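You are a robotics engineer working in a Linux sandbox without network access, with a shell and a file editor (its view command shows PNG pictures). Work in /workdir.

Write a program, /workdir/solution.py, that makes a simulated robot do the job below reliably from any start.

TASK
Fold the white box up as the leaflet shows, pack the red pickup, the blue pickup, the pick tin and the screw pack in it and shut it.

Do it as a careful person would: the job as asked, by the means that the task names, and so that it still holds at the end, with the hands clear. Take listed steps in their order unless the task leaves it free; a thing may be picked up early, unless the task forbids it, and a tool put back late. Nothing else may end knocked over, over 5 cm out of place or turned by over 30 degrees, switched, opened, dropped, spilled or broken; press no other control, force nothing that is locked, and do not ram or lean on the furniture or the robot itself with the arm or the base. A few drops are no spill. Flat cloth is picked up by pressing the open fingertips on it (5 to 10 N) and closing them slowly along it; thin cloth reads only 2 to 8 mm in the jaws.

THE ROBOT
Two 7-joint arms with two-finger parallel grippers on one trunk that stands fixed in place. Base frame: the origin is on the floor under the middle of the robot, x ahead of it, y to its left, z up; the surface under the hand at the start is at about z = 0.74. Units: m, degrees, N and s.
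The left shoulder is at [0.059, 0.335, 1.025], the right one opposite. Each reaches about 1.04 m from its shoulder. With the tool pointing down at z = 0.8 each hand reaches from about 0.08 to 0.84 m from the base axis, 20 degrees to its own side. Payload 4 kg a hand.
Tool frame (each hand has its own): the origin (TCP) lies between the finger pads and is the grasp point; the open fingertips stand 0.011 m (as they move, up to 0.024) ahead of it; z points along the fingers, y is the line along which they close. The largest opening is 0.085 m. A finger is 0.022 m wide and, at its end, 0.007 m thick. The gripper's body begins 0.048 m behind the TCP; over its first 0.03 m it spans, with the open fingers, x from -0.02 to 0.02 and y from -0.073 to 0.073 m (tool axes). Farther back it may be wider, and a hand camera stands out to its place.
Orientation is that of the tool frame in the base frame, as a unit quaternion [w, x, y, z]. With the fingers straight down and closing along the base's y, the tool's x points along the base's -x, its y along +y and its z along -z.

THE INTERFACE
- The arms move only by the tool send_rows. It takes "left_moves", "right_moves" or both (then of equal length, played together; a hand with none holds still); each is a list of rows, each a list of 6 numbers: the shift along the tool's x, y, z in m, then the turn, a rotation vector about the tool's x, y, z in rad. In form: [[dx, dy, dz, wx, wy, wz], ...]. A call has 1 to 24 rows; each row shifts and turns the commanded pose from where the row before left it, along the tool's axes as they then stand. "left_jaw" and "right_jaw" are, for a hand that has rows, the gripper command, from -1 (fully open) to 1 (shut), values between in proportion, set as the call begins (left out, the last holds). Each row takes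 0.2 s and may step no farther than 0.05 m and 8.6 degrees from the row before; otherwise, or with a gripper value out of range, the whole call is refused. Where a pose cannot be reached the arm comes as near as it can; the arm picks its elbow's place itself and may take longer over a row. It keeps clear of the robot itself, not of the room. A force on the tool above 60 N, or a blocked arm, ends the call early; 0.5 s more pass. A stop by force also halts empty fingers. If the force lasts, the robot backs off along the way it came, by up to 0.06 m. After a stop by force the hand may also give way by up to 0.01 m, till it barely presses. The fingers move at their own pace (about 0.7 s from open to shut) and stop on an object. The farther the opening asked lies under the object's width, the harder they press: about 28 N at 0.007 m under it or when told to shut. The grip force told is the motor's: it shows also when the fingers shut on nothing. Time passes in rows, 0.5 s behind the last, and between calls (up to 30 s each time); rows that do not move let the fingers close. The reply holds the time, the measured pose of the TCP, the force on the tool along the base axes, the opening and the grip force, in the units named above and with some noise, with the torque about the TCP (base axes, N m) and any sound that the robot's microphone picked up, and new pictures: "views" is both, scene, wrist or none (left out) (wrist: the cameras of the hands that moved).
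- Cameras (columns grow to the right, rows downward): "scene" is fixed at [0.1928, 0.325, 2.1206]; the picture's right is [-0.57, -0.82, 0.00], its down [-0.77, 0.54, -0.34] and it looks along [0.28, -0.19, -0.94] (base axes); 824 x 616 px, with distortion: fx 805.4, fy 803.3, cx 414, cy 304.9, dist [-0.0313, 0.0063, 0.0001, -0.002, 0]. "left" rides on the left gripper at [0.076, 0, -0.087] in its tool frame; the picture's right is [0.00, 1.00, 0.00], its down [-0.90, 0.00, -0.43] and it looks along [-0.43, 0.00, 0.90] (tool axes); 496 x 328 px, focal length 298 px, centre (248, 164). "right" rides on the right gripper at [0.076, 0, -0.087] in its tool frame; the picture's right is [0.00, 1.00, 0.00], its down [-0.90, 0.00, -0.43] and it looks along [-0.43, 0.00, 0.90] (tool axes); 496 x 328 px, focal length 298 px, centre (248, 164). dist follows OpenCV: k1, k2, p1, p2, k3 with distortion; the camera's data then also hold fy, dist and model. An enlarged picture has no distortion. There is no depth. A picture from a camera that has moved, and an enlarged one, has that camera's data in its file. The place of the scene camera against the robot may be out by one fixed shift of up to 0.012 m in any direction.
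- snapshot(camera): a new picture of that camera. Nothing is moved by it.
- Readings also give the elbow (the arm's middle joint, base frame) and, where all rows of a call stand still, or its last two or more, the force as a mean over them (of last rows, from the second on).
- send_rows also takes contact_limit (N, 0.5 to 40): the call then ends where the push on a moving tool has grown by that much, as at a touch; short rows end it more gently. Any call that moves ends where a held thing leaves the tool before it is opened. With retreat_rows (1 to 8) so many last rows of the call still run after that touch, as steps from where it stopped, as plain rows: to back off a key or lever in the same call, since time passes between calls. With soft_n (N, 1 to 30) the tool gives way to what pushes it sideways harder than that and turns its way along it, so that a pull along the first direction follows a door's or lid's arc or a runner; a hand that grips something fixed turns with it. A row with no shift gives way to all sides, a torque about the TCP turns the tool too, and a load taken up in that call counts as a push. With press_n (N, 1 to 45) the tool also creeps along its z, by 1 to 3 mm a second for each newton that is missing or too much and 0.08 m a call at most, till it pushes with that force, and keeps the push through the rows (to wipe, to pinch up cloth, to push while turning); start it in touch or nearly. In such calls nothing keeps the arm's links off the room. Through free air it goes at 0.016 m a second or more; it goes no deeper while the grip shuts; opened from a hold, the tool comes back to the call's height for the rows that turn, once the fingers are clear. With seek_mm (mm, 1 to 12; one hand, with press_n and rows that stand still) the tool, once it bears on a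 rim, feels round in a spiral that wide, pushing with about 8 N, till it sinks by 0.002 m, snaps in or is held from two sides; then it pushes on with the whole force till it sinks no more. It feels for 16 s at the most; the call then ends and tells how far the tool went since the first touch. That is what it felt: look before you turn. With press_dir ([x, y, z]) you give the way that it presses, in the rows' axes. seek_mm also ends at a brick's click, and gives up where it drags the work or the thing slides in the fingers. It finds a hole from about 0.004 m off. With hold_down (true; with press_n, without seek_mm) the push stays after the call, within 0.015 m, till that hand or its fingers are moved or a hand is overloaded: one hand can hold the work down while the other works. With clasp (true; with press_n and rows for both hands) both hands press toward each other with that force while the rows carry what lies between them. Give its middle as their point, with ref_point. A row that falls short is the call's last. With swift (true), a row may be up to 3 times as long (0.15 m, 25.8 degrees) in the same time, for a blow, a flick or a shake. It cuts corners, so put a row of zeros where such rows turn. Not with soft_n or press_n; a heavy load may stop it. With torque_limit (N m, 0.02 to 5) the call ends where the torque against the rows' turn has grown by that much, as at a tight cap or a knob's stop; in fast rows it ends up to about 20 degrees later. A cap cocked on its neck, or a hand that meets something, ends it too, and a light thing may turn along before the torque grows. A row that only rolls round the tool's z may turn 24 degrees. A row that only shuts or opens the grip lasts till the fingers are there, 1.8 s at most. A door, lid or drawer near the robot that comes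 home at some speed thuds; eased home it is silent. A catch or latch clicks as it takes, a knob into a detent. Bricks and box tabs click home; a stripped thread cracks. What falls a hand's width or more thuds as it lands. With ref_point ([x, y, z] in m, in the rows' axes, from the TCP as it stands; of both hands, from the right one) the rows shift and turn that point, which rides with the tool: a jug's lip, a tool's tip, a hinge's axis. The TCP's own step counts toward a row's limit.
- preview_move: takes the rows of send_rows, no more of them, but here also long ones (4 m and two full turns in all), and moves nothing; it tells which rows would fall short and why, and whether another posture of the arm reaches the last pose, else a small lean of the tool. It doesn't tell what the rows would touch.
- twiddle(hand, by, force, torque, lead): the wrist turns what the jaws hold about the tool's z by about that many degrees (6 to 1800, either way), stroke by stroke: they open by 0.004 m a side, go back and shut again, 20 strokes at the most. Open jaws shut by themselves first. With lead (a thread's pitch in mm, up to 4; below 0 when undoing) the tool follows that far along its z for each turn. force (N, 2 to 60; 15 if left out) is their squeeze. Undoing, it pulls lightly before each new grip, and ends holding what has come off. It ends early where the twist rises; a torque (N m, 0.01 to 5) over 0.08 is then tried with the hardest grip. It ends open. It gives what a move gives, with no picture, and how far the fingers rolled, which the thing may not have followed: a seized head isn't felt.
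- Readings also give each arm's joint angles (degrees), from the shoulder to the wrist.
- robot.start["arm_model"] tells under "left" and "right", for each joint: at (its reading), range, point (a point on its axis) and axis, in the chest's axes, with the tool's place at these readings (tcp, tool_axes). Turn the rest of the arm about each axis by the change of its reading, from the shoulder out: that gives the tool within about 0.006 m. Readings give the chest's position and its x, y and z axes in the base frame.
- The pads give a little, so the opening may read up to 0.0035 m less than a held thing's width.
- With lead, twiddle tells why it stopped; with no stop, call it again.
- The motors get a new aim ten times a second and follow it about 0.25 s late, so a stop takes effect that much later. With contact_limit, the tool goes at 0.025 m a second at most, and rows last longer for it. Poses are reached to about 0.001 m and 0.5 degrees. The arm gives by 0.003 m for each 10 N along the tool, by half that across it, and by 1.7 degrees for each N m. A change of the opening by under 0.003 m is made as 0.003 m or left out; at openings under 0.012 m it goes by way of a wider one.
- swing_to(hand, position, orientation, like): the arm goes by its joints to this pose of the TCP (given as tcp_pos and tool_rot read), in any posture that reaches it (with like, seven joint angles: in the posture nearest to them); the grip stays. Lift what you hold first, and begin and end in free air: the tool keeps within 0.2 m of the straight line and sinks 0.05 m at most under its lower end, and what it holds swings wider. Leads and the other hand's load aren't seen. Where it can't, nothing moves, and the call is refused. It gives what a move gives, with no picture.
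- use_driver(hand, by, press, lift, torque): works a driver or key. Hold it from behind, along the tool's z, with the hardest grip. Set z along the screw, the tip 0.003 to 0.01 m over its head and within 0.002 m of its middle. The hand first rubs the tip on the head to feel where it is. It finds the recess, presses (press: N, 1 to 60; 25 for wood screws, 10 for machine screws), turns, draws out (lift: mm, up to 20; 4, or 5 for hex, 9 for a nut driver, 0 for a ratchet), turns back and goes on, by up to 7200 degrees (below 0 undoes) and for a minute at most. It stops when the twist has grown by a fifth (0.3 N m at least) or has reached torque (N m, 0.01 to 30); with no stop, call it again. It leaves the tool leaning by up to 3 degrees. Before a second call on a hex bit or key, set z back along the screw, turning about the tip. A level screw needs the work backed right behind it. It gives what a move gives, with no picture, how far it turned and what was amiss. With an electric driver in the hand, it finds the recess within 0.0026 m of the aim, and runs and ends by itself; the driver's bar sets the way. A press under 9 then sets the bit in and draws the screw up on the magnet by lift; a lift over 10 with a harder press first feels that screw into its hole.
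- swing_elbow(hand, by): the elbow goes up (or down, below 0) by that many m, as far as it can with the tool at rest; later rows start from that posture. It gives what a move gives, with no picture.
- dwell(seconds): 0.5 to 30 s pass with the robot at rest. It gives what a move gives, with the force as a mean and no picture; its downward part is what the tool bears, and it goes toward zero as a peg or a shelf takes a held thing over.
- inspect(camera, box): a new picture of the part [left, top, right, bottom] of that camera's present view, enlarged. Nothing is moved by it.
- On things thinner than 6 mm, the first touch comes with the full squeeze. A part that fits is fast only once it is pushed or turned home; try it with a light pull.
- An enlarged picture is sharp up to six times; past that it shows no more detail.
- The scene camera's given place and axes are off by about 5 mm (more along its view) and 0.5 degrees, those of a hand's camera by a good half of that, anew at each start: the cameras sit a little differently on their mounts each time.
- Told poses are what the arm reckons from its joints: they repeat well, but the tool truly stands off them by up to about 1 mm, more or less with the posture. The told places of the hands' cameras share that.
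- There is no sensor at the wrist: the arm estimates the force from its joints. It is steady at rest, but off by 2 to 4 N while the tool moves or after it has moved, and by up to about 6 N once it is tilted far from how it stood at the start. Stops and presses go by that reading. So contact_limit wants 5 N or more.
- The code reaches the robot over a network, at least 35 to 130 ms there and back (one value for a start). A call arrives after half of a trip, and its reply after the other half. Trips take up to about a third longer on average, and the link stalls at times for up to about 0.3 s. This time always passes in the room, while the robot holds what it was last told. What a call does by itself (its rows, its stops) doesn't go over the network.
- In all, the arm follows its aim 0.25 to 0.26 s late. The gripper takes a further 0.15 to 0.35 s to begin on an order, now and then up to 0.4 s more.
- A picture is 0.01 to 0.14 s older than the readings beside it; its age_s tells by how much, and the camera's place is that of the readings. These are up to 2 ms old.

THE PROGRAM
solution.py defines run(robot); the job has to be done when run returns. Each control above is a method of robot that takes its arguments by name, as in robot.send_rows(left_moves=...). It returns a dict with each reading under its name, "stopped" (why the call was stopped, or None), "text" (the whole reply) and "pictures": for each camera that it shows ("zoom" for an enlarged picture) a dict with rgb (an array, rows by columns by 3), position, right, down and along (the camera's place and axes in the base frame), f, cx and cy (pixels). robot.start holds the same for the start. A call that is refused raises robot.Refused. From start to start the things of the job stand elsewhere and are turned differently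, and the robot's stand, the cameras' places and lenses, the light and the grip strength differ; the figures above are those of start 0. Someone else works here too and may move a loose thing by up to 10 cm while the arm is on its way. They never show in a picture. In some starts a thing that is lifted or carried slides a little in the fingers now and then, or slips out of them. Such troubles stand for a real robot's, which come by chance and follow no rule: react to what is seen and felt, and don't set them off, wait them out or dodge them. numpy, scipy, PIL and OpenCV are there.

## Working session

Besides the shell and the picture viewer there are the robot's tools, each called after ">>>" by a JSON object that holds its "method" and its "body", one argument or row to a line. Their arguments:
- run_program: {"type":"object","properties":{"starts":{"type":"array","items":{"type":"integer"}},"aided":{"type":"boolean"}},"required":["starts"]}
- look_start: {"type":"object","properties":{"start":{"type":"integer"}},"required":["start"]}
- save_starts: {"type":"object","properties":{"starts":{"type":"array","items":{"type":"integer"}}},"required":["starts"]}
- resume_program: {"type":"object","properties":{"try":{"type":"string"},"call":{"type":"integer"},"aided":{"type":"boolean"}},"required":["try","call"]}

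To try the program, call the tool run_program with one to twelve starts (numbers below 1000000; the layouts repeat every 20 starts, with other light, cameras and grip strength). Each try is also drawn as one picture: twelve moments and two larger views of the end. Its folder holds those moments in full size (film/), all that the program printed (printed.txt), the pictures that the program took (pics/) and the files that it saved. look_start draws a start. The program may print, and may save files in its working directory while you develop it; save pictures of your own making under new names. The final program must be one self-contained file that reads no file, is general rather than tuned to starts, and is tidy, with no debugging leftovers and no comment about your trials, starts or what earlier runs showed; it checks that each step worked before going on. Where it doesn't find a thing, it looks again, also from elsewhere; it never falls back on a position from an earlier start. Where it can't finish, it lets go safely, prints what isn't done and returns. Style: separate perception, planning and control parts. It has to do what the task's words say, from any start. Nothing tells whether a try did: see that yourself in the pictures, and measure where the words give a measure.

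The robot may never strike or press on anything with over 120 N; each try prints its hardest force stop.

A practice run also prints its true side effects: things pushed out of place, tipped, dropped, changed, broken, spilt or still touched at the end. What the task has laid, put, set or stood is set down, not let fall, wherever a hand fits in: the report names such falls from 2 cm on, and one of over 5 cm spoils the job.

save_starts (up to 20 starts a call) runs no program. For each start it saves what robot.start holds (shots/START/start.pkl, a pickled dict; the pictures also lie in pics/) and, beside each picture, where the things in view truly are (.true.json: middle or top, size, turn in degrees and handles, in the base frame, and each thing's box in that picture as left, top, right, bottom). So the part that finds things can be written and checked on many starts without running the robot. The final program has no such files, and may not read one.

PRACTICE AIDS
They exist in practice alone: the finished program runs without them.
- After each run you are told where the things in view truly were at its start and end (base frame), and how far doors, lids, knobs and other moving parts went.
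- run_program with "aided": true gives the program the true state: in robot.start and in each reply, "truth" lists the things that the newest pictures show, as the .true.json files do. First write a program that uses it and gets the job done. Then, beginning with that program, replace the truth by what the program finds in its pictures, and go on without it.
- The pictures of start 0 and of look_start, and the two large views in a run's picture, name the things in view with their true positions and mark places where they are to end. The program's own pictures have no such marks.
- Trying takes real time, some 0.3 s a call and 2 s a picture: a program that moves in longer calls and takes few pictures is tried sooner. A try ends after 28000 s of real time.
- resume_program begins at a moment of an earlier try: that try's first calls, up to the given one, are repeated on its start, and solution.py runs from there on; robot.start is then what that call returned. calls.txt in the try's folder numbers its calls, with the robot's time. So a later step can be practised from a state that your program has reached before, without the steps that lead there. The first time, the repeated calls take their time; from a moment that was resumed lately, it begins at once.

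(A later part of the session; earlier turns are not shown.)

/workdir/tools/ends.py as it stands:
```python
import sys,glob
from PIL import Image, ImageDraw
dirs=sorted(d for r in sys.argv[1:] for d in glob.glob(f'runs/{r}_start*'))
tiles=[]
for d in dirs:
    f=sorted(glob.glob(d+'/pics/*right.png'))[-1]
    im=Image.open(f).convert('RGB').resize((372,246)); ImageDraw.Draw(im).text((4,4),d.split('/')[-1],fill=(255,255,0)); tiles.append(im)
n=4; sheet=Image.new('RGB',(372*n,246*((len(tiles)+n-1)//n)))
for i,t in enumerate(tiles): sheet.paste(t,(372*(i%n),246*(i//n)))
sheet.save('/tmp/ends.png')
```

View /tmp/ends.png

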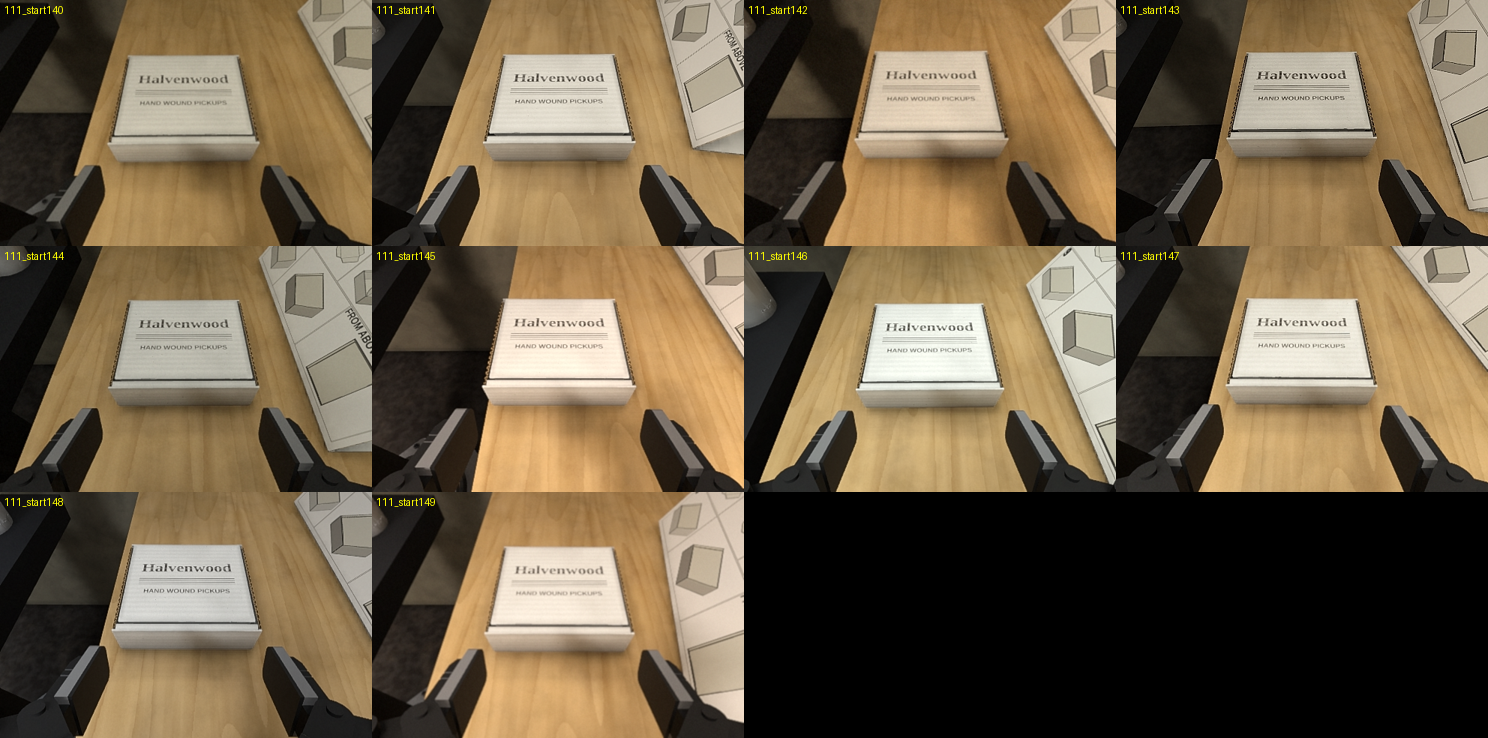

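>>> {"method": "run_program", "body": {
  "starts": [150,151,152,153,154,155,156,157,158,159]
}}

```text
start 150: the program ran to its end; ended at 802 s after 385 calls; force stops 0; side effects: none; picture: runs/112_start150/film.png
truly, at the start (base frame, m): white box middle [0.445, 0.199, 0.741], turned 16.0 degrees; red pickup middle [0.409, -0.089, 0.75], turned 177.0 degrees; white box inside top [0.444, 0.201, 0.743], turned 16.0 degrees; blue pickup middle [0.434, -0.202, 0.75], turned -147.0 degrees; pick tin middle [0.542, -0.13, 0.749], turned -173.0 degrees; screw pack middle [0.564, -0.033, 0.749], turned -79.0 degrees; white box right side middle [0.551, 0.229, 0.741], turned to 0.0 degrees (shut 90.0, open 0.0); white box right back ear middle [0.524, 0.326, 0.741], turned to 0.0 degrees (shut 90.0, open 0.0); white box back wall middle [0.418, 0.297, 0.741], turned to -0.0 degrees (shut 90.0, open 0.0); white box front wall middle [0.472, 0.102, 0.741], turned to -0.0 degrees (shut 90.0, open 0.0); white box right front ear middle [0.579, 0.131, 0.741], turned to -0.0 degrees (shut 90.0, open 0.0); box leaflet middle [0.733, 0.177, 0.873], turned -82.0 degrees; white box wall top middle [0.479, 0.076, 0.741], turned to -0.0 degrees (shut 90.0, open 0.0); white box inner wall middle [0.487, 0.05, 0.741], turned to 0.0 degrees (shut 90.0, open 0.0); white box left side middle [0.338, 0.17, 0.741], turned to 0.0 degrees (shut 90.0, open 0.0); white box left back ear middle [0.312, 0.266, 0.741], turned to 0.0 degrees (shut 90.0, open 0.0)
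truly, at the end (base frame, m): white box middle [0.447, 0.124, 0.741], turned 0.0 degrees; red pickup middle [0.413, 0.154, 0.753], turned -180.0 degrees; white box inside top [0.447, 0.125, 0.743], turned 0.0 degrees; blue pickup middle [0.416, 0.098, 0.753], turned 0.0 degrees; pick tin middle [0.493, 0.158, 0.752], turned -113.0 degrees; screw pack middle [0.496, 0.096, 0.752], turned -90.0 degrees; white box wall top middle [0.446, 0.05, 0.79], turned to 79.5 degrees (shut 90.0, open 0.0); white box front wall middle [0.446, 0.047, 0.766], turned to 89.5 degrees (shut 90.0, open 0.0); white box inner wall middle [0.446, 0.054, 0.767], turned to 99.5 degrees (shut 90.0, open 0.0); white box lid flap middle [0.446, 0.058, 0.77], turned to 86.9 degrees (shut 90.0, open 0.0); white box lid middle [0.447, 0.131, 0.789], turned to 92.8 degrees (shut 90.0, open 0.0); white box right lid wing middle [0.529, 0.128, 0.771], turned to 87.7 degrees (shut 90.0, open 0.0); white box left lid wing middle [0.364, 0.128, 0.771], turned to 87.8 degrees (shut 90.0, open 0.0); white box right side middle [0.533, 0.124, 0.766], turned to 89.2 degrees (shut 90.0, open 0.0); white box left side middle [0.36, 0.124, 0.766], turned to 90.0 degrees (shut 90.0, open 0.0); cream dome knob middle [0.46, -0.275, 0.749], turned 90.0 degrees
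truly, parts that move: white box right side turns from 90 (shut) to 0 (open) degrees: 0 at the start, 0 to 137.9 on the way, 89.2 at the end; white box right back ear turns from 90 (shut) to 0 (open) degrees: 0 at the start, -7 to 144.5 on the way, 89.6 at the end; white box back wall turns from 90 (shut) to 0 (open) degrees: -0 at the start, -1.4 to 90.5 on the way, 87.4 at the end; white box front wall turns from 90 (shut) to 0 (open) degrees: -0 at the start, -0 to 90.5 on the way, 89.5 at the end; white box right front ear turns from 90 (shut) to 0 (open) degrees: -0 at the start, -7 to 131.7 on the way, 89.6 at the end; white box wall top turns from 90 (shut) to 0 (open) degrees: -0 at the start, -0 to 90.4 on the way, 79.5 at the end; white box inner wall turns from 90 (shut) to 0 (open) degrees: 0 at the start, 0 to 110.8 on the way, 99.5 at the end; white box left side turns from 90 (shut) to 0 (open) degrees: 0 at the start, 0 to 137.1 on the way, 90 at the end
The box is folded, packed and shut.

start 151: the program ran to its end; ended at 1046 s after 498 calls; force stops 0; side effects: none; picture: runs/112_start151/film.png
truly, at the start (base frame, m): white box middle [0.57, 0.101, 0.741], turned -23.0 degrees; red pickup middle [0.458, -0.26, 0.75], turned 90.0 degrees; white box inside top [0.57, 0.102, 0.743], turned -23.0 degrees; blue pickup middle [0.654, -0.153, 0.75], turned -153.0 degrees; pick tin middle [0.852, -0.205, 0.749], turned 76.0 degrees; screw pack middle [0.655, -0.247, 0.749], turned -163.0 degrees; cream dome knob middle [0.56, -0.325, 0.749], turned 90.0 degrees; control pot middle [0.539, -0.391, 0.756], turned -82.0 degrees; cream dome knob middle [0.63, -0.325, 0.749], turned 90.0 degrees; control pot middle [0.609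, -0.389, 0.756], turned -102.0 degrees; white box left side middle [0.468, 0.144, 0.741], turned to 0.0 degrees (shut 90.0, open 0.0); cream dome knob middle [0.7, -0.325, 0.749], turned 90.0 degrees; white box left front ear middle [0.428, 0.049, 0.741], turned to -0.0 degrees (shut 90.0, open 0.0); control pot middle [0.679, -0.391, 0.756], turned -85.0 degrees; white box left back ear middle [0.507, 0.236, 0.741], turned to 0.0 degrees (shut 90.0, open 0.0); white box front wall middle [0.531, 0.008, 0.741], turned to -0.0 degrees (shut 90.0, open 0.0)
truly, at the end (base frame, m): white box middle [0.503, 0.097, 0.741], turned 0.0 degrees; red pickup middle [0.475, 0.127, 0.753], turned 180.0 degrees; white box inside top [0.503, 0.099, 0.743], turned 0.0 degrees; blue pickup middle [0.472, 0.072, 0.753], turned -1.0 degrees; pick tin middle [0.552, 0.131, 0.752], turned 135.0 degrees; screw pack middle [0.554, 0.068, 0.752], turned -90.0 degrees; white box wall top middle [0.503, 0.024, 0.79], turned to 79.2 degrees (shut 90.0, open 0.0); white box front wall middle [0.503, 0.021, 0.766], turned to 89.5 degrees (shut 90.0, open 0.0); white box inner wall middle [0.503, 0.028, 0.767], turned to 99.8 degrees (shut 90.0, open 0.0); white box lid flap middle [0.503, 0.032, 0.768], turned to 86.3 degrees (shut 90.0, open 0.0); white box lid middle [0.504, 0.105, 0.788], turned to 93.4 degrees (shut 90.0, open 0.0); white box left lid wing middle [0.421, 0.102, 0.77], turned to 87.8 degrees (shut 90.0, open 0.0); white box right lid wing middle [0.586, 0.101, 0.77], turned to 87.7 degrees (shut 90.0, open 0.0); white box left side middle [0.417, 0.098, 0.766], turned to 89.8 degrees (shut 90.0, open 0.0); white box right side middle [0.59, 0.097, 0.766], turned to 89.3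 degrees (shut 90.0, open 0.0); white box back wall middle [0.504, 0.175, 0.766], turned to 87.4 degrees (shut 90.0, open 0.0)
truly, parts that move: white box left side turns from 90 (shut) to 0 (open) degrees: 0 at the start, 0 to 134.4 on the way, 89.8 at the end; white box left front ear turns from 90 (shut) to 0 (open) degrees: -0 at the start, -0.4 to 135.3 on the way, 89.6 at the end; white box left back ear turns from 90 (shut) to 0 (open) degrees: 0 at the start, -0.4 to 148 on the way, 89.4 at the end; white box front wall turns from 90 (shut) to 0 (open) degrees: -0 at the start, -0 to 90.5 on the way, 89.5 at the end; white box inner wall turns from 90 (shut) to 0 (open) degrees: 0 at the start, 0 to 109.9 on the way, 99.8 at the end; white box left lid wing turns from 90 (shut) to 0 (open) degrees: 0 at the start, 0 to 103.3 on the way, 87.8 at the end; white box wall top turns from 90 (shut) to 0 (open) degrees: -0 at the start, -0 to 97.2 on the way, 79.2 at the end; white box back wall turns from 90 (shut) to 0 (open) degrees: -0 at the start, -1.4 to 90.5 on the way, 87.4 at the end
The box is folded, packed and shut.

start 152: the program ran to its end; ended at 823 s after 376 calls; force stops 0; side effects: none; picture: runs/112_start152/film.png
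truly, at the start (base frame, m): white box middle [0.481, 0.086, 0.741], turned -6.0 degrees; red pickup middle [0.384, -0.197, 0.75], turned 43.0 degrees; white box inside top [0.481, 0.087, 0.743], turned -6.0 degrees; blue pickup middle [0.476, -0.189, 0.75], turned -79.0 degrees; pick tin middle [0.603, -0.109, 0.749], turned 129.0 degrees; screw pack middle [0.591, -0.265, 0.749], turned 178.0 degrees; control pot middle [0.509, -0.388, 0.756], turned -102.0 degrees; cream dome knob middle [0.53, -0.325, 0.749], turned 90.0 degrees; cream dome knob middle [0.46, -0.325, 0.749], turned 90.0 degrees; control pot middle [0.439, -0.391, 0.756], turned -82.0 degrees; control pot middle [0.579, -0.39, 0.756], turned -85.0 degrees; cream dome knob middle [0.6, -0.325, 0.749], turned 90.0 degrees; jack socket middle [0.645, -0.39, 0.755], turned -96.0 degrees; white box left side middle [0.371, 0.097, 0.741], turned to 0.0 degrees (shut 90.0, open 0.0); white box front wall middle [0.47, -0.014, 0.741], turned to -0.0 degrees (shut 90.0, open 0.0); white box wall top middle [0.468, -0.042, 0.741], turned to -0.0 degrees (shut 90.0, open 0.0)
truly, at the end (base frame, m): white box middle [0.472, 0.084, 0.741], turned 0.0 degrees; red pickup middle [0.44, 0.113, 0.753], turned 179.0 degrees; white box inside top [0.472, 0.085, 0.743], turned 0.0 degrees; blue pickup middle [0.44, 0.056, 0.753], turned 0.0 degrees; pick tin middle [0.517, 0.116, 0.752], turned -171.0 degrees; screw pack middle [0.52, 0.055, 0.752], turned -90.0 degrees; white box wall top middle [0.472, 0.01, 0.79], turned to 80.2 degrees (shut 90.0, open 0.0); white box front wall middle [0.472, 0.007, 0.766], turned to 89.5 degrees (shut 90.0, open 0.0); white box lid flap middle [0.472, 0.018, 0.77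], turned to 87.2 degrees (shut 90.0, open 0.0); white box inner wall middle [0.472, 0.014, 0.767], turned to 98.8 degrees (shut 90.0, open 0.0); white box lid middle [0.472, 0.091, 0.79], turned to 92.4 degrees (shut 90.0, open 0.0); white box left lid wing middle [0.389, 0.088, 0.771], turned to 87.8 degrees (shut 90.0, open 0.0); white box left side middle [0.386, 0.084, 0.766], turned to 89.9 degrees (shut 90.0, open 0.0); white box right lid wing middle [0.555, 0.087, 0.771], turned to 87.6 degrees (shut 90.0, open 0.0); white box right side middle [0.559, 0.083, 0.766], turned to 89.2 degrees (shut 90.0, open 0.0); cream dome knob middle [0.46, -0.325, 0.749], turned 90.0 degrees
truly, parts that move: white box left side turns from 90 (shut) to 0 (open) degrees: 0 at the start, 0 to 135.3 on the way, 89.9 at the end; white box front wall turns from 90 (shut) to 0 (open) degrees: -0 at the start, -0 to 90.5 on the way, 89.5 at the end; white box wall top turns from 90 (shut) to 0 (open) degrees: -0 at the start, -0 to 93.6 on the way, 80.2 at the end; white box left back ear turns from 90 (shut) to 0 (open) degrees: 0 at the start, -2 to 147.1 on the way, 89.4 at the end; white box left lid wing turns from 90 (shut) to 0 (open) degrees: 0 at the start, -0.1 to 103.3 on the way, 87.8 at the end; white box back wall turns from 90 (shut) to 0 (open) degrees: -0 at the start, -1.4 to 90.5 on the way, 87.4 at the end; white box lid turns from 90 (shut) to 0 (open) degrees: 0 at the start, -0.7 to 92.4 on the way, 92.4 at the end; white box inner wall turns from 90 (shut) to 0 (open) degrees: 0 at the start, 0 to 112.5 on the way, 98.8 at the end
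The box is folded, packed and shut.

start 153: the program ran to its end; ended at 881 s after 444 calls; force stops 0; side effects: none; picture: runs/112_start153/film.png
truly, at the start (base frame, m): white box middle [0.521, 0.29, 0.742], turned 28.0 degrees; red pickup middle [0.391, -0.134, 0.75], turned 72.0 degrees; white box inside top [0.52, 0.291, 0.743], turned 28.0 degrees; blue pickup middle [0.369, 0.05, 0.75], turned 69.0 degrees; pick tin middle [0.541, 0.041, 0.749], turned -62.0 degrees; screw pack middle [0.498, -0.083, 0.749], turned -134.0 degrees; cream dome knob middle [0.53, -0.175, 0.749], turned 90.0 degrees; cream dome knob middle [0.6, -0.175, 0.749], turned 90.0 degrees; cream dome knob middle [0.46, -0.175, 0.749], turned 90.0 degrees; white box back wall middle [0.473, 0.379, 0.741], turned to 0.0 degrees (shut 90.0, open 0.0); control pot middle [0.509, -0.239, 0.756], turned -102.0 degrees; control pot middle [0.579, -0.241, 0.756], turned -85.0 degrees; white box right back ear middle [0.571, 0.43, 0.741], turned to 0.0 degrees (shut 90.0, open 0.0); control pot middle [0.439, -0.241, 0.756], turned -82.0 degrees; white box right side middle [0.618, 0.342, 0.742], turned to 0.0 degrees (shut 90.0, open 0.0); jack socket middle [0.645, -0.24, 0.755], turned -96.0 degrees
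truly, at the end (base frame, m): white box middle [0.515, 0.132, 0.741], turned 1.0 degrees; red pickup middle [0.484, 0.162, 0.753], turned -179.0 degrees; white box inside top [0.515, 0.133, 0.743], turned 1.0 degrees; blue pickup middle [0.485, 0.103, 0.753], turned -179.0 degrees; pick tin middle [0.56, 0.166, 0.752], turned 0.0 degrees; screw pack middle [0.565, 0.104, 0.752], turned -89.0 degrees; white box wall top middle [0.517, 0.058, 0.79], turned to 79.8 degrees (shut 90.0, open 0.0); white box front wall middle [0.517, 0.055, 0.766], turned to 89.5 degrees (shut 90.0, open 0.0); white box inner wall middle [0.517, 0.062, 0.767], turned to 99.2 degrees (shut 90.0, open 0.0); white box lid flap middle [0.517, 0.067, 0.768], turned to 86.4 degrees (shut 90.0, open 0.0); cream dome knob middle [0.53, -0.175, 0.749], turned 90.0 degrees; cream dome knob middle [0.46, -0.175, 0.749], turned 90.0 degrees; white box lid middle [0.515, 0.139, 0.789], turned to 93.3 degrees (shut 90.0, open 0.0); white box left lid wing middle [0.433, 0.134, 0.77], turned to 87.8 degrees (shut 90.0, open 0.0); white box right lid wing middle [0.598, 0.138, 0.77], turned to 87.7 degrees (shut 90.0, open 0.0); white box left side middle [0.429, 0.13, 0.766], turned to 89.7 degrees (shut 90.0, open 0.0)
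truly, parts that move: white box back wall turns from 90 (shut) to 0 (open) degrees: 0 at the start, -1.3 to 90.5 on the way, 87.4 at the end; white box right back ear turns from 90 (shut) to 0 (open) degrees: 0 at the start, -7.6 to 142 on the way, 89.5 at the end; white box right side turns from 90 (shut) to 0 (open) degrees: 0 at the start, 0 to 138.2 on the way, 88.7 at the end; white box left side turns from 90 (shut) to 0 (open) degrees: -0 at the start, -0 to 135.3 on the way, 89.7 at the end; white box left front ear turns from 90 (shut) to 0 (open) degrees: -0 at the start, -1.9 to 136.9 on the way, 89.6 at the end; white box left back ear turns from 90 (shut) to 0 (open) degrees: 0 at the start, -1.9 to 146.7 on the way, 89.4 at the end; white box front wall turns from 90 (shut) to 0 (open) degrees: -0 at the start, -0 to 90.5 on the way, 89.5 at the end; white box left lid wing turns from 90 (shut) to 0 (open) degrees: 0 at the start, 0 to 103 on the way, 87.8 at the end
The box is folded, packed and shut.

start 154: the program ran to its end; ended at 1126 s after 551 calls; force stops 0; side effects: none; picture: runs/112_start154/film.png
truly, at the start (base frame, m): white box middle [0.545, 0.192, 0.741], turned 16.0 degrees; red pickup middle [0.448, -0.111, 0.75], turned 149.0 degrees; white box inside top [0.544, 0.194, 0.743], turned 16.0 degrees; blue pickup middle [0.622, -0.152, 0.75], turned 48.0 degrees; pick tin middle [0.65, -0.032, 0.749], turned -100.0 degrees; screw pack middle [0.759, -0.115, 0.749], turned -97.0 degrees; cream dome knob middle [0.51, -0.225, 0.749], turned 90.0 degrees; cream dome knob middle [0.58, -0.225, 0.749], turned 90.0 degrees; control pot middle [0.489, -0.291, 0.756], turned -82.0 degrees; control pot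 middle [0.559, -0.289, 0.756], turned -102.0 degrees; cream dome knob middle [0.65, -0.225, 0.749], turned 90.0 degrees; control pot middle [0.629, -0.291, 0.756], turned -85.0 degrees; white box back wall middle [0.518, 0.289, 0.741], turned to -0.0 degrees (shut 90.0, open 0.0); white box left back ear middle [0.412, 0.259, 0.741], turned to 0.0 degrees (shut 90.0, open 0.0); white box left side middle [0.438, 0.163, 0.741], turned to 0.0 degrees (shut 90.0, open 0.0); jack socket middle [0.695, -0.29, 0.755], turned -96.0 degrees
truly, at the end (base frame, m): white box middle [0.474, 0.124, 0.741], turned 0.0 degrees; red pickup middle [0.445, 0.154, 0.753], turned 180.0 degrees; white box inside top [0.475, 0.126, 0.743], turned 0.0 degrees; blue pickup middle [0.444, 0.098, 0.753], turned 180.0 degrees; pick tin middle [0.52, 0.157, 0.752], turned -41.0 degrees; screw pack middle [0.524, 0.095, 0.752], turned -90.0 degrees; white box wall top middle [0.474, 0.05, 0.79], turned to 80.7 degrees (shut 90.0, open 0.0); white box front wall middle [0.474, 0.047, 0.766], turned to 89.5 degrees (shut 90.0, open 0.0); white box inner wall middle [0.474, 0.054, 0.767], turned to 98.4 degrees (shut 90.0, open 0.0); white box lid flap middle [0.474, 0.059, 0.769], turned to 86.7 degrees (shut 90.0, open 0.0); white box lid middle [0.475, 0.131, 0.789], turned to 92.9 degrees (shut 90.0, open 0.0); white box right lid wing middle [0.557, 0.127, 0.771], turned to 87.7 degrees (shut 90.0, open 0.0); white box left lid wing middle [0.392, 0.129, 0.771], turned to 87.8 degrees (shut 90.0, open 0.0); cream dome knob middle [0.51, -0.225, 0.749], turned 90.0 degrees; white box right side middle [0.561, 0.123, 0.766], turned to 89.2 degrees (shut 90.0, open 0.0); white box left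 side middle [0.388, 0.125, 0.766], turned to 89.8 degrees (shut 90.0, open 0.0)
truly, parts that move: white box back wall turns from 90 (shut) to 0 (open) degrees: -0 at the start, -1.4 to 90.5 on the way, 87.4 at the end; white box left back ear turns from 90 (shut) to 0 (open) degrees: 0 at the start, -4.9 to 147.6 on the way, 89.4 at the end; white box left side turns from 90 (shut) to 0 (open) degrees: 0 at the start, 0 to 136.9 on the way, 89.8 at the end; white box inner wall turns from 90 (shut) to 0 (open) degrees: 0 at the start, 0 to 111.3 on the way, 98.4 at the end; white box left lid wing turns from 90 (shut) to 0 (open) degrees: 0 at the start, 0 to 103.3 on the way, 87.8 at the end; white box lid turns from 90 (shut) to 0 (open) degrees: 0 at the start, -0.6 to 92.9 on the way, 92.9 at the end; white box left front ear turns from 90 (shut) to 0 (open) degrees: -0 at the start, -4.9 to 131.7 on the way, 89.6 at the end; white box lid flap turns from 90 (shut) to 0 (open) degrees: 0 at the start, -1.4 to 106.8 on the way, 86.7 at the end
Trouble while trying to lay the blank out with room around it: the blank does not slide.
The box is folded, packed and shut.

start 155: the program ran to its end; ended at 812 s after 399 calls; force stops 0; side effects: none; picture: runs/112_start155/film.png
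truly, at the start (base frame, m): white box middle [0.509, 0.165, 0.741], turned 20.0 degrees; red pickup middle [0.753, -0.116, 0.75], turned 92.0 degrees; white box inside top [0.508, 0.166, 0.743], turned 20.0 degrees; blue pickup middle [0.561, -0.058, 0.75], turned 159.0 degrees; pick tin middle [0.666, -0.041, 0.749], turned -124.0 degrees; screw pack middle [0.486, -0.172, 0.749], turned -156.0 degrees; cream dome knob middle [0.51, -0.225, 0.749], turned 90.0 degrees; cream dome knob middle [0.58, -0.225, 0.749], turned 90.0 degrees; white box back wall middle [0.475, 0.26, 0.741], turned to -0.0 degrees (shut 90.0, open 0.0); control pot middle [0.489, -0.291, 0.756], turned -82.0 degrees; control pot middle [0.559, -0.288, 0.756], turned -102.0 degrees; white box right side middle [0.613, 0.202, 0.741], turned to 0.0 degrees (shut 90.0, open 0.0); white box right back ear middle [0.579, 0.296, 0.741], turned to 0.0 degrees (shut 90.0, open 0.0); cream dome knob middle [0.65, -0.225, 0.749], turned 90.0 degrees; white box left side middle [0.404, 0.127, 0.741], turned to 0.0 degrees (shut 90.0, open 0.0); white box left back ear middle [0.371, 0.222, 0.741], turned to 0.0 degrees (shut 90.0, open 0.0)
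truly, at the end (base frame, m): white box middle [0.473, 0.127, 0.741], turned 0.0 degrees; red pickup middle [0.443, 0.156, 0.753], turned 180.0 degrees; white box inside top [0.473, 0.128, 0.743], turned 0.0 degrees; blue pickup middle [0.44, 0.1, 0.753], turned 179.0 degrees; pick tin middle [0.518, 0.16, 0.752], turned -64.0 degrees; screw pack middle [0.522, 0.098, 0.752], turned -90.0 degrees; white box wall top middle [0.473, 0.053, 0.79], turned to 79.5 degrees (shut 90.0, open 0.0); white box front wall middle [0.473, 0.05, 0.766], turned to 89.5 degrees (shut 90.0, open 0.0); white box inner wall middle [0.473, 0.057, 0.767], turned to 99.5 degrees (shut 90.0, open 0.0); white box lid flap middle [0.473, 0.061, 0.77], turned to 87.1 degrees (shut 90.0, open 0.0); white box lid middle [0.473, 0.134, 0.79], turned to 92.5 degrees (shut 90.0, open 0.0); white box right lid wing middle [0.556, 0.13, 0.771], turned to 87.6 degrees (shut 90.0, open 0.0); white box left lid wing middle [0.39, 0.131, 0.771], turned to 87.8 degrees (shut 90.0, open 0.0); white box right side middle [0.56, 0.126, 0.766], turned to 89.2 degrees (shut 90.0, open 0.0); white box left side middle [0.387, 0.127, 0.766], turned to 89.9 degrees (shut 90.0, open 0.0); cream dome knob middle [0.51, -0.225, 0.749], turned 90.0 degrees
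truly, parts that move: white box back wall turns from 90 (shut) to 0 (open) degrees: -0 at the start, -1.4 to 90.5 on the way, 87.4 at the end; white box right side turns from 90 (shut) to 0 (open) degrees: 0 at the start, 0 to 137.2 on the way, 89.2 at the end; white box right back ear turns from 90 (shut) to 0 (open) degrees: 0 at the start, -5.7 to 145 on the way, 89.6 at the end; white box left side turns from 90 (shut) to 0 (open) degrees: 0 at the start, 0 to 137.3 on the way, 89.9 at the end; white box left back ear turns from 90 (shut) to 0 (open) degrees: 0 at the start, -5.9 to 146.8 on the way, 89.4 at the end; white box inner wall turns from 90 (shut) to 0 (open) degrees: 0 at the start, 0 to 107.6 on the way, 99.5 at the end; white box left front ear turns from 90 (shut) to 0 (open) degrees: -0 at the start, -5.9 to 133.6 on the way, 89.6 at the end; white box wall top turns from 90 (shut) to 0 (open) degrees: -0 at the start, -0 to 96.1 on the way, 79.5 at the end
The box is folded, packed and shut.

start 156: the program ran to its end; ended at 815 s after 373 calls; force stops 0; side effects: none; picture: runs/112_start156/film.png
truly, at the start (base frame, m): white box middle [0.452, 0.087, 0.741], turned -7.0 degrees; red pickup middle [0.404, -0.241, 0.75], turned 117.0 degrees; white box inside top [0.453, 0.089, 0.743], turned -7.0 degrees; blue pickup middle [0.626, -0.144, 0.75], turned 111.0 degrees; pick tin middle [0.508, -0.267, 0.749], turned 6.0 degrees; screw pack middle [0.676, -0.25, 0.749], turned 130.0 degrees; white box front wall middle [0.441, -0.013, 0.741], turned to -0.0 degrees (shut 90.0, open 0.0); white box wall top middle [0.437, -0.04, 0.741], turned to -0.0 degrees (shut 90.0, open 0.0); white box right side middle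 [0.562, 0.074, 0.741], turned to 0.0 degrees (shut 90.0, open 0.0); white box left side middle [0.343, 0.1, 0.741], turned to 0.0 degrees (shut 90.0, open 0.0); control pot middle [0.509, -0.438, 0.756], turned -102.0 degrees; white box back wall middle [0.464, 0.187, 0.741], turned to -0.0 degrees (shut 90.0, open 0.0); white box right front ear middle [0.55, -0.028, 0.741], turned to -0.0 degrees (shut 90.0, open 0.0); white box inner wall middle [0.434, -0.067, 0.741], turned to 0.0 degrees (shut 90.0, open 0.0); control pot middle [0.579, -0.44, 0.756], turned -85.0 degrees; white box left front ear middle [0.331, -0.002, 0.741], turned to -0.0 degrees (shut 90.0, open 0.0)
truly, at the end (base frame, m): white box middle [0.467, 0.057, 0.741], turned 0.0 degrees; red pickup middle [0.438, 0.09, 0.753], turned -179.0 degrees; white box inside top [0.467, 0.059, 0.743], turned 0.0 degrees; blue pickup middle [0.436, 0.032, 0.753], turned -180.0 degrees; pick tin middle [0.514, 0.092, 0.752], turned 66.0 degrees; screw pack middle [0.515, 0.03, 0.752], turned 91.0 degrees; white box wall top middle [0.468, -0.016, 0.79], turned to 80.1 degrees (shut 90.0, open 0.0); white box front wall middle [0.468, -0.02, 0.766], turned to 89.5 degrees (shut 90.0, open 0.0); white box inner wall middle [0.468, -0.012, 0.767], turned to 99.0 degrees (shut 90.0, open 0.0); white box lid flap middle [0.468, -0.008, 0.77], turned to 87.0 degrees (shut 90.0, open 0.0); white box lid middle [0.467, 0.064, 0.79], turned to 92.6 degrees (shut 90.0, open 0.0); white box left lid wing middle [0.385, 0.061, 0.771], turned to 87.8 degrees (shut 90.0, open 0.0); white box right lid wing middle [0.55, 0.062, 0.771], turned to 87.6 degrees (shut 90.0, open 0.0); white box left side middle [0.381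, 0.057, 0.766], turned to 89.9 degrees (shut 90.0, open 0.0); white box right side middle [0.554, 0.058, 0.766], turned to 89.2 degrees (shut 90.0, open 0.0); white box back wall middle [0.467, 0.135, 0.766], turned to 87.4 degrees (shut 90.0, open 0.0)
truly, parts that move: white box front wall turns from 90 (shut) to 0 (open) degrees: -0 at the start, -0 to 90.6 on the way, 89.5 at the end; white box wall top turns from 90 (shut) to 0 (open) degrees: -0 at the start, -0 to 98.2 on the way, 80.1 at the end; white box right side turns from 90 (shut) to 0 (open) degrees: 0 at the start, 0 to 136 on the way, 89.2 at the end; white box left side turns from 90 (shut) to 0 (open) degrees: 0 at the start, 0 to 136.2 on the way, 89.9 at the end; white box back wall turns from 90 (shut) to 0 (open) degrees: -0 at the start, -1.4 to 90.5 on the way, 87.4 at the end; white box right front ear turns from 90 (shut) to 0 (open) degrees: -0 at the start, -3 to 136.9 on the way, 89.6 at the end; white box inner wall turns from 90 (shut) to 0 (open) degrees: 0 at the start, 0 to 110.2 on the way, 99 at the end; white box left front ear turns from 90 (shut) to 0 (open) degrees: -0 at the start, -3.6 to 136.5 on the way, 89.6 at the end
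The box is folded, packed and shut.

start 157: the program ran to its end; ended at 814 s after 394 calls; force stops 0; side effects: none; picture: runs/112_start157/film.png
truly, at the start (base frame, m): white box middle [0.511, 0.097, 0.741], turned 23.0 degrees; red pickup middle [0.434, -0.125, 0.75], turned -154.0 degrees; white box inside top [0.51, 0.099, 0.743], turned 23.0 degrees; blue pickup middle [0.685, -0.156, 0.75], turned -119.0 degrees; pick tin middle [0.595, -0.142, 0.749], turned -152.0 degrees; screw pack middle [0.511, -0.214, 0.749], turned -134.0 degrees; white box back wall middle [0.471, 0.19, 0.741], turned to -0.0 degrees (shut 90.0, open 0.0); white box right back ear middle [0.573, 0.233, 0.741], turned to 0.0 degrees (shut 90.0, open 0.0); control pot middle [0.489, -0.341, 0.756], turned -82.0 degrees; cream dome knob middle [0.51, -0.275, 0.749], turned 90.0 degrees; white box right side middle [0.613, 0.141, 0.741], turned to 0.0 degrees (shut 90.0, open 0.0); white box lid middle [0.434, 0.278, 0.741], turned to -0.0 degrees (shut 90.0, open 0.0); white box right lid wing middle [0.525, 0.32, 0.741], turned to 0.0 degrees (shut 90.0, open 0.0); white box left back ear middle [0.37, 0.146, 0.741], turned to 0.0 degrees (shut 90.0, open 0.0); control pot middle [0.559, -0.338, 0.756], turned -102.0 degrees; cream dome knob middle [0.58, -0.275, 0.749], turned 90.0 degrees
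truly, at the end (base frame, m): white box middle [0.469, 0.119, 0.741], turned 0.0 degrees; red pickup middle [0.439, 0.149, 0.753], turned 0.0 degrees; white box inside top [0.469, 0.121, 0.743], turned 0.0 degrees; blue pickup middle [0.439, 0.093, 0.753], turned 0.0 degrees; pick tin middle [0.515, 0.153, 0.752], turned -92.0 degrees; screw pack middle [0.519, 0.087, 0.752], turned -90.0 degrees; white box wall top middle [0.469, 0.046, 0.79], turned to 80.6 degrees (shut 90.0, open 0.0); white box front wall middle [0.469, 0.042, 0.766], turned to 89.5 degrees (shut 90.0, open 0.0); white box inner wall middle [0.469, 0.049, 0.767], turned to 98.5 degrees (shut 90.0, open 0.0); white box lid flap middle [0.469, 0.054, 0.769], turned to 86.7 degrees (shut 90.0, open 0.0); white box lid middle [0.469, 0.126, 0.789], turned to 92.9 degrees (shut 90.0, open 0.0); white box right lid wing middle [0.552, 0.123, 0.771], turned to 87.7 degrees (shut 90.0, open 0.0); white box left lid wing middle [0.386, 0.123, 0.771], turned to 87.8 degrees (shut 90.0, open 0.0); white box right side middle [0.556, 0.119, 0.766], turned to 89.3 degrees (shut 90.0, open 0.0); white box left side middle [0.382, 0.119, 0.766], turned to 89.9 degrees (shut 90.0, open 0.0); white box back wall middle [0.469, 0.197, 0.766], turned to 87.4 degrees (shut 90.0, open 0.0)
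truly, parts that move: white box back wall turns from 90 (shut) to 0 (open) degrees: -0 at the start, -1.4 to 90.3 on the way, 87.4 at the end; white box right back ear turns from 90 (shut) to 0 (open) degrees: 0 at the start, -4.4 to 144.9 on the way, 89.4 at the end; white box right side turns from 90 (shut) to 0 (open) degrees: 0 at the start, 0 to 136.7 on the way, 89.3 at the end; white box lid turns from 90 (shut) to 0 (open) degrees: -0 at the start, -0.7 to 92.9 on the way, 92.9 at the end; white box right lid wing turns from 90 (shut) to 0 (open) degrees: 0 at the start, -0.1 to 103.2 on the way, 87.7 at the end; white box left back ear turns from 90 (shut) to 0 (open) degrees: 0 at the start, -1.5 to 148.1 on the way, 89.4 at the end; white box left lid wing turns from 90 (shut) to 0 (open) degrees: 0 at the start, 0 to 103.8 on the way, 87.8 at the end; white box lid flap turns from 90 (shut) to 0 (open) degrees: 0 at the start, -0.8 to 106.6 on the way, 86.7 at the end
The box is folded, packed and shut.

start 158: the program ran to its end; ended at 811 s after 371 calls; force stops 0; side effects: none; picture: runs/112_start158/film.png
truly, at the start (base frame, m): white box middle [0.379, 0.129, 0.741], turned 3.0 degrees; red pickup middle [0.281, -0.121, 0.75], turned 131.0 degrees; white box inside top [0.379, 0.131, 0.743], turned 3.0 degrees; blue pickup middle [0.324, -0.251, 0.75], turned -91.0 degrees; pick tin middle [0.583, -0.21, 0.749], turned 43.0 degrees; screw pack middle [0.471, -0.182, 0.749], turned 174.0 degrees; box leaflet middle [0.622, 0.109, 0.873], turned -90.0 degrees; cream dome knob middle [0.5, -0.325, 0.749], turned 90.0 degrees; cream dome knob middle [0.43, -0.325, 0.749], turned 90.0 degrees; white box right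 side middle [0.49, 0.134, 0.741], turned to 0.0 degrees (shut 90.0, open 0.0); control pot middle [0.479, -0.39, 0.756], turned -85.0 degrees; cream dome knob middle [0.36, -0.325, 0.749], turned 90.0 degrees; jack socket middle [0.545, -0.39, 0.755], turned -96.0 degrees; control pot middle [0.409, -0.388, 0.756], turned -102.0 degrees; white box right front ear middle [0.494, 0.031, 0.741], turned to -0.0 degrees (shut 90.0, open 0.0); white box right back ear middle [0.485, 0.234, 0.741], turned to 0.0 degrees (shut 90.0, open 0.0)
truly, at the end (base frame, m): white box middle [0.396, 0.032, 0.741], turned -1.0 degrees; red pickup middle [0.365, 0.063, 0.753], turned 179.0 degrees; white box inside top [0.396, 0.034, 0.743], turned -1.0 degrees; blue pickup middle [0.364, 0.005, 0.753], turned -1.0 degrees; pick tin middle [0.442, 0.064, 0.752], turned 101.0 degrees; screw pack middle [0.445, 0.002, 0.752], turned -91.0 degrees; white box wall top middle [0.395, -0.042, 0.79], turned to 80.1 degrees (shut 90.0, open 0.0); white box front wall middle [0.395, -0.045, 0.766], turned to 89.5 degrees (shut 90.0, open 0.0); white box lid flap middle [0.395, -0.033, 0.771], turned to 87.4 degrees (shut 90.0, open 0.0); white box inner wall middle [0.395, -0.038, 0.767], turned to 99.0 degrees (shut 90.0, open 0.0); white box lid middle [0.397, 0.039, 0.79], turned to 92.1 degrees (shut 90.0, open 0.0); white box right lid wing middle [0.479, 0.034, 0.772], turned to 87.6 degrees (shut 90.0, open 0.0); white box left lid wing middle [0.314, 0.038, 0.772], turned to 87.7 degrees (shut 90.0, open 0.0); white box right side middle [0.483, 0.03, 0.766], turned to 89.1 degrees (shut 90.0, open 0.0); white box left side middle [0.31, 0.034, 0.766], turned to 89.7 degrees (shut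 90.0, open 0.0); cream dome knob middle [0.36, -0.325, 0.749], turned 90.0 degrees
truly, parts that move: white box right side turns from 90 (shut) to 0 (open) degrees: 0 at the start, 0 to 138.2 on the way, 89.1 at the end; white box right front ear turns from 90 (shut) to 0 (open) degrees: -0 at the start, -7.6 to 134.8 on the way, 89.6 at the end; white box right back ear turns from 90 (shut) to 0 (open) degrees: 0 at the start, -7.6 to 143.1 on the way, 89.5 at the end; white box back wall turns from 90 (shut) to 0 (open) degrees: -0 at the start, -1.4 to 90.5 on the way, 87.3 at the end; white box lid turns from 90 (shut) to 0 (open) degrees: 0 at the start, -0.8 to 92.1 on the way, 92.1 at the end; white box right lid wing turns from 90 (shut) to 0 (open) degrees: 0 at the start, -0.1 to 103.2 on the way, 87.6 at the end; white box inner wall turns from 90 (shut) to 0 (open) degrees: 0 at the start, 0 to 107.1 on the way, 99 at the end; white box left back ear turns from 90 (shut) to 0 (open) degrees: 0 at the start, -6.9 to 147.6 on the way, 89.4 at the end
The box is folded, packed and shut.

start 159: the program ran to its end; ended at 902 s after 437 calls; force stops 0; side effects: none; picture: runs/112_start159/film.png
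truly, at the start (base frame, m): white box middle [0.453, 0.209, 0.741], turned 16.0 degrees; red pickup middle [0.325, -0.202, 0.75], turned 153.0 degrees; white box inside top [0.453, 0.21, 0.743], turned 16.0 degrees; blue pickup middle [0.71, -0.092, 0.75], turned -160.0 degrees; pick tin middle [0.464, -0.043, 0.749], turned 15.0 degrees; screw pack middle [0.483, -0.128, 0.749], turned -32.0 degrees; cream dome knob middle [0.55, -0.225, 0.749], turned 90.0 degrees; cream dome knob middle [0.48, -0.225, 0.749], turned 90.0 degrees; cream dome knob middle [0.41, -0.225, 0.749], turned 90.0 degrees; control pot middle [0.529, -0.29, 0.756], turned -85.0 degrees; control pot middle [0.459, -0.288, 0.756], turned -102.0 degrees; jack socket middle [0.595, -0.29, 0.755], turned -96.0 degrees; control pot middle [0.389, -0.291, 0.756], turned -82.0 degrees; white box right side middle [0.56, 0.239, 0.741], turned to 0.0 degrees (shut 90.0, open 0.0); white box back wall middle [0.425, 0.305, 0.741], turned to -0.0 degrees (shut 90.0, open 0.0); white box right back ear middle [0.532, 0.336, 0.741], turned to 0.0 degrees (shut 90.0, open 0.0)
truly, at the end (base frame, m): white box middle [0.448, 0.124, 0.741], turned 0.0 degrees; red pickup middle [0.414, 0.152, 0.753], turned 180.0 degrees; white box inside top [0.448, 0.126, 0.743], turned 0.0 degrees; blue pickup middle [0.416, 0.097, 0.753], turned 0.0 degrees; pick tin middle [0.492, 0.157, 0.752], turned 76.0 degrees; screw pack middle [0.498, 0.098, 0.752], turned -90.0 degrees; white box wall top middle [0.448, 0.051, 0.79], turned to 80.5 degrees (shut 90.0, open 0.0); white box front wall middle [0.448, 0.047, 0.766], turned to 89.5 degrees (shut 90.0, open 0.0); white box inner wall middle [0.448, 0.054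, 0.767], turned to 98.5 degrees (shut 90.0, open 0.0); white box lid flap middle [0.448, 0.059, 0.77], turned to 87.1 degrees (shut 90.0, open 0.0); white box lid middle [0.448, 0.131, 0.79], turned to 92.5 degrees (shut 90.0, open 0.0); cream dome knob middle [0.41, -0.225, 0.749], turned 90.0 degrees; white box right lid wing middle [0.531, 0.128, 0.771], turned to 87.6 degrees (shut 90.0, open 0.0); white box left lid wing middle [0.366, 0.128, 0.771], turned to 87.8 degrees (shut 90.0, open 0.0); white box right side middle [0.535, 0.124, 0.766], turned to 89.2 degrees (shut 90.0, open 0.0); white box left side middle [0.362, 0.124, 0.766], turned to 89.9 degrees (shut 90.0, open 0.0)
truly, parts that move: white box right side turns from 90 (shut) to 0 (open) degrees: 0 at the start, 0 to 139 on the way, 89.2 at the end; white box back wall turns from 90 (shut) to 0 (open) degrees: -0 at the start, -1.5 to 90.5 on the way, 87.4 at the end; white box right back ear turns from 90 (shut) to 0 (open) degrees: 0 at the start, -9.4 to 143.1 on the way, 89.7 at the end; white box inner wall turns from 90 (shut) to 0 (open) degrees: 0 at the start, 0 to 108.9 on the way, 98.5 at the end; white box wall top turns from 90 (shut) to 0 (open) degrees: -0 at the start, -0 to 97.3 on the way, 80.5 at the end; white box left side turns from 90 (shut) to 0 (open) degrees: 0 at the start, 0 to 136.7 on the way, 89.9 at the end; white box left back ear turns from 90 (shut) to 0 (open) degrees: 0 at the start, -4.5 to 147.2 on the way, 89.4 at the end; white box front wall turns from 90 (shut) to 0 (open) degrees: -0 at the start, -0 to 90.5 on the way, 89.5 at the end
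Trouble while trying to raise the back wall and fold the wings and the tuck flap: the left hand has no hold on the lid.
The box is folded, packed and shut.
```

```bash
cd /workdir && cmp solution.py keep/solution_111.py && echo same && python3 tools/ends.py 112 && for s in 150 151 152 153 154 155 156 157 158 159; do echo "== $s"; cat runs/112_start$s/printed.txt; done
```

```text
same
== 150
The box is folded, packed and shut.
== 151
The box is folded, packed and shut.
== 152
The box is folded, packed and shut.
== 153
The box is folded, packed and shut.
== 154
Trouble while trying to lay the blank out with room around it: the blank does not slide.
The box is folded, packed and shut.
== 155
The box is folded, packed and shut.
== 156
The box is folded, packed and shut.
== 157
The box is folded, packed and shut.
== 158
The box is folded, packed and shut.
== 159
Trouble while trying to raise the back wall and fold the wings and the tuck flap: the left hand has no hold on the lid.
The box is folded, packed and shut.
```

View /tmp/ends.png

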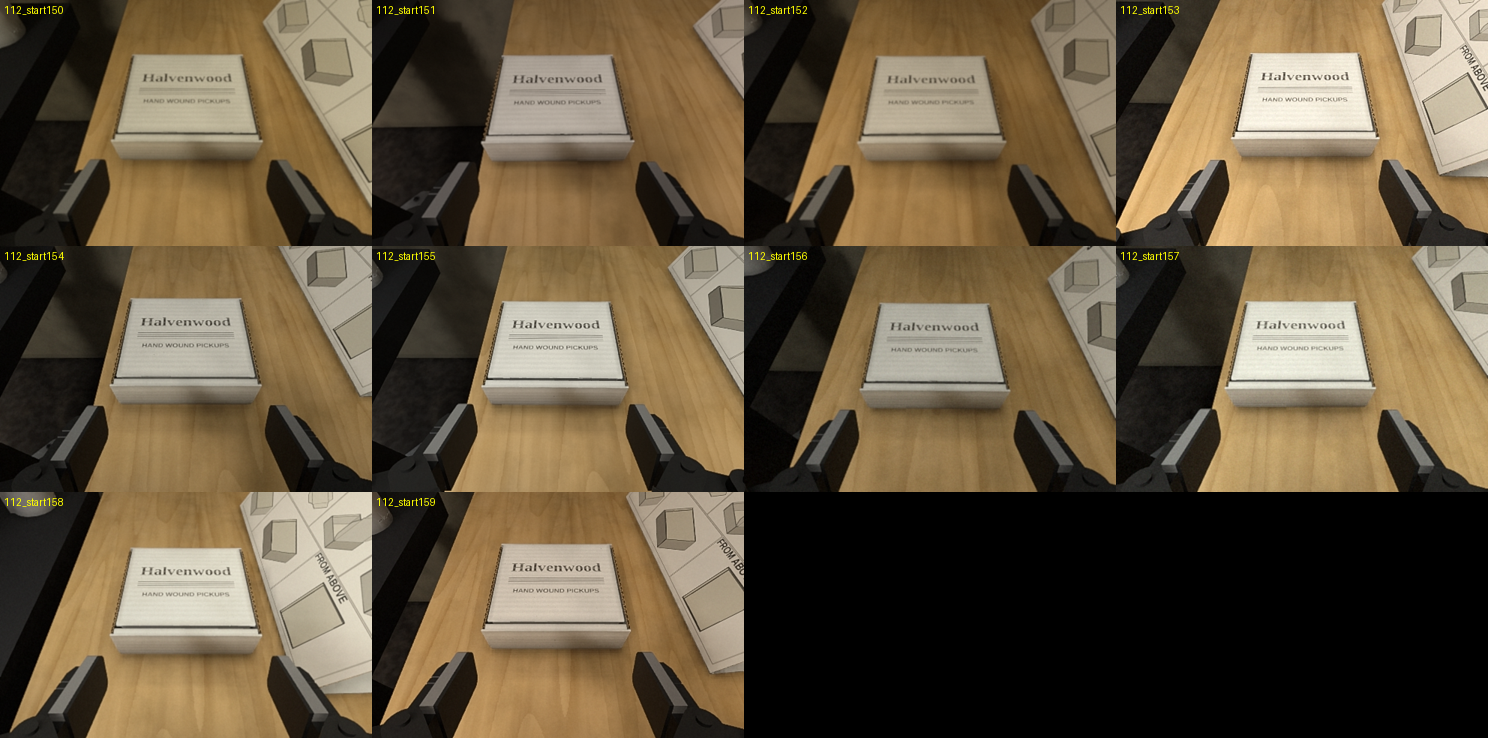

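```bash
cd /workdir && grep -n "does not slide\|has no hold on" solution.py; echo; grep -n -B42 -A6 "does not slide" solution.py | cut -c1-140 | head -90; echo; sed -n 1,70p runs/112_start154/calls.txt | cut -c1-170
```

```text
1776:                     arrived, 'the blank does not slide', 5)
1980:            raise Trouble('the right hand has no hold on the tray')
2036:            raise Trouble('the left hand has no hold on the lid')

1734-        if name in self.items:
1735-            yield self.items[name].middle
1736-        for station in SEARCH_STATIONS:
1737-            outline = silhouette(self.peer(look_pose(*station)), name, np.array(station[0]), 330)
1738-            if outline is not None:
1739-                yield outline.mean(0)
1740-
1741-    def locate(self, name):
1742-        """Find a thing that may lie any way up, by looking at it from four sides."""
1743-        self.arms.frame = np.eye(4)
1744-        obstacles = self.obstacles(name)
1745-        for point in self.whereabouts(name):
1746-            views = []
1747-            for azimuth in (180, -90, 0, 90):
1748-                views.append(self.peer(viewpoint(raised(point[:2], 15), azimuth, obstacles, self.arms.models['right'])))
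1749-                outline = silhouette(views[-1], name, point, 160)
1750-                point = point if outline is None else outline.mean(0)
1751-            self.arms.travel({'right': AT_EASE}, 170, by_joints=True)
1752-            item = fit_item(views, name, point, self.carton)
1753-            if item is not None:
1754-                self.items[name] = item
1755-                self.disturbed.discard(name)
1756-                return
1757-        raise Trouble(f'the {name} is not to be seen')
1758-
1759-    # Making room
1760-
1761-    def make_room(self):
1762-        site, in_way = choose_folding_site(self.bench, self.carton.frame, self.items)
1763-        self.arms.frame = self.carton.frame
1764-        if in_way:
1765-            self.arms.travel({'left': PARKED['left']}, 200)
1766-        for name in in_way:
1767-            self.put_aside(name, room_to_fold(self.carton.frame, site))
1768-        self.arms.frame = site
1769-        self.measure('left', others={'right': PARKED['right']}, height=180)
1770-
1771-        def arrived():
1772-            way, swing = difference(site, self.carton.frame)
1773-            return norm(way) < 7 and np.degrees(norm(swing)) < 2.5
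1774-
1775-        self.achieve(lambda attempt: self.drag_blank(site, min(5 + 2 * attempt, 9)),
1776:                     arrived, 'the blank does not slide', 5)
1777-
1778-    def drag_blank(self, site, depth):
1779-        """Press on both ends of the blank and slide it; the fingers trail behind their aims, so go a little on."""
1780-        arms, start = self.arms, self.carton.frame
1781-        arms.frame = np.eye(4)
1782-        arms.travel({hand: drag_pose(hand, start, 10) for hand in HANDS}, 90, dict.fromkeys(HANDS, SHUT))

1 1.1 s dwell
2 1.2 s snapshot
3 2.4 s dwell
4 2.5 s snapshot
5 4.5 s swing_to
6 7.5 s swing_to
7 8.7 s dwell
8 8.8 s snapshot
9 9.9 s dwell
10 10.0 s snapshot
11 13.2 s swing_to
12 16.3 s swing_to
13 19.4 s swing_to
14 22.5 s swing_to
15 23.3 s send_rows
16 28.7 s send_rows
17 29.7 s send_rows
18 30.9 s dwell
19 31.0 s snapshot
20 32.1 s dwell
21 32.2 s snapshot
22 37.0 s swing_to
23 40.5 s swing_to
24 41.3 s send_rows
25 43.1 s send_rows
26 44.2 s dwell
27 44.4 s snapshot
28 45.5 s dwell
29 45.6 s snapshot
30 49.1 s send_rows
31 49.9 s send_rows
32 53.0 s swing_to
33 56.0 s swing_to
34 56.9 s send_rows
35 58.0 s dwell
36 58.1 s snapshot
37 59.2 s dwell
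38 59.4 s snapshot
39 63.3 s swing_to
40 65.4 s swing_to
41 66.2 s send_rows
42 68.0 s send_rows
43 69.2 s dwell
44 69.3 s snapshot
45 73.6 s swing_to
46 77.4 s swing_to
47 78.9 s send_rows
48 82.8 s send_rows
49 84.2 s send_rows
50 87.4 s send_rows
51 88.4 s send_rows
52 90.0 s send_rows
53 91.3 s send_rows
54 95.0 s swing_to
55 99.4 s swing_to
56 101.0 s send_rows
57 103.0 s send_rows
58 104.1 s dwell
59 104.2 s snapshot
60 108.6 s swing_to
61 112.4 s swing_to
62 114.0 s send_rows
63 116.0 s send_rows
64 117.6 s send_rows
65 119.8 s send_rows
66 120.8 s send_rows
67 122.4 s send_rows
68 123.8 s send_rows
69 127.6 s swing_to
70 131.9 s swing_to
```

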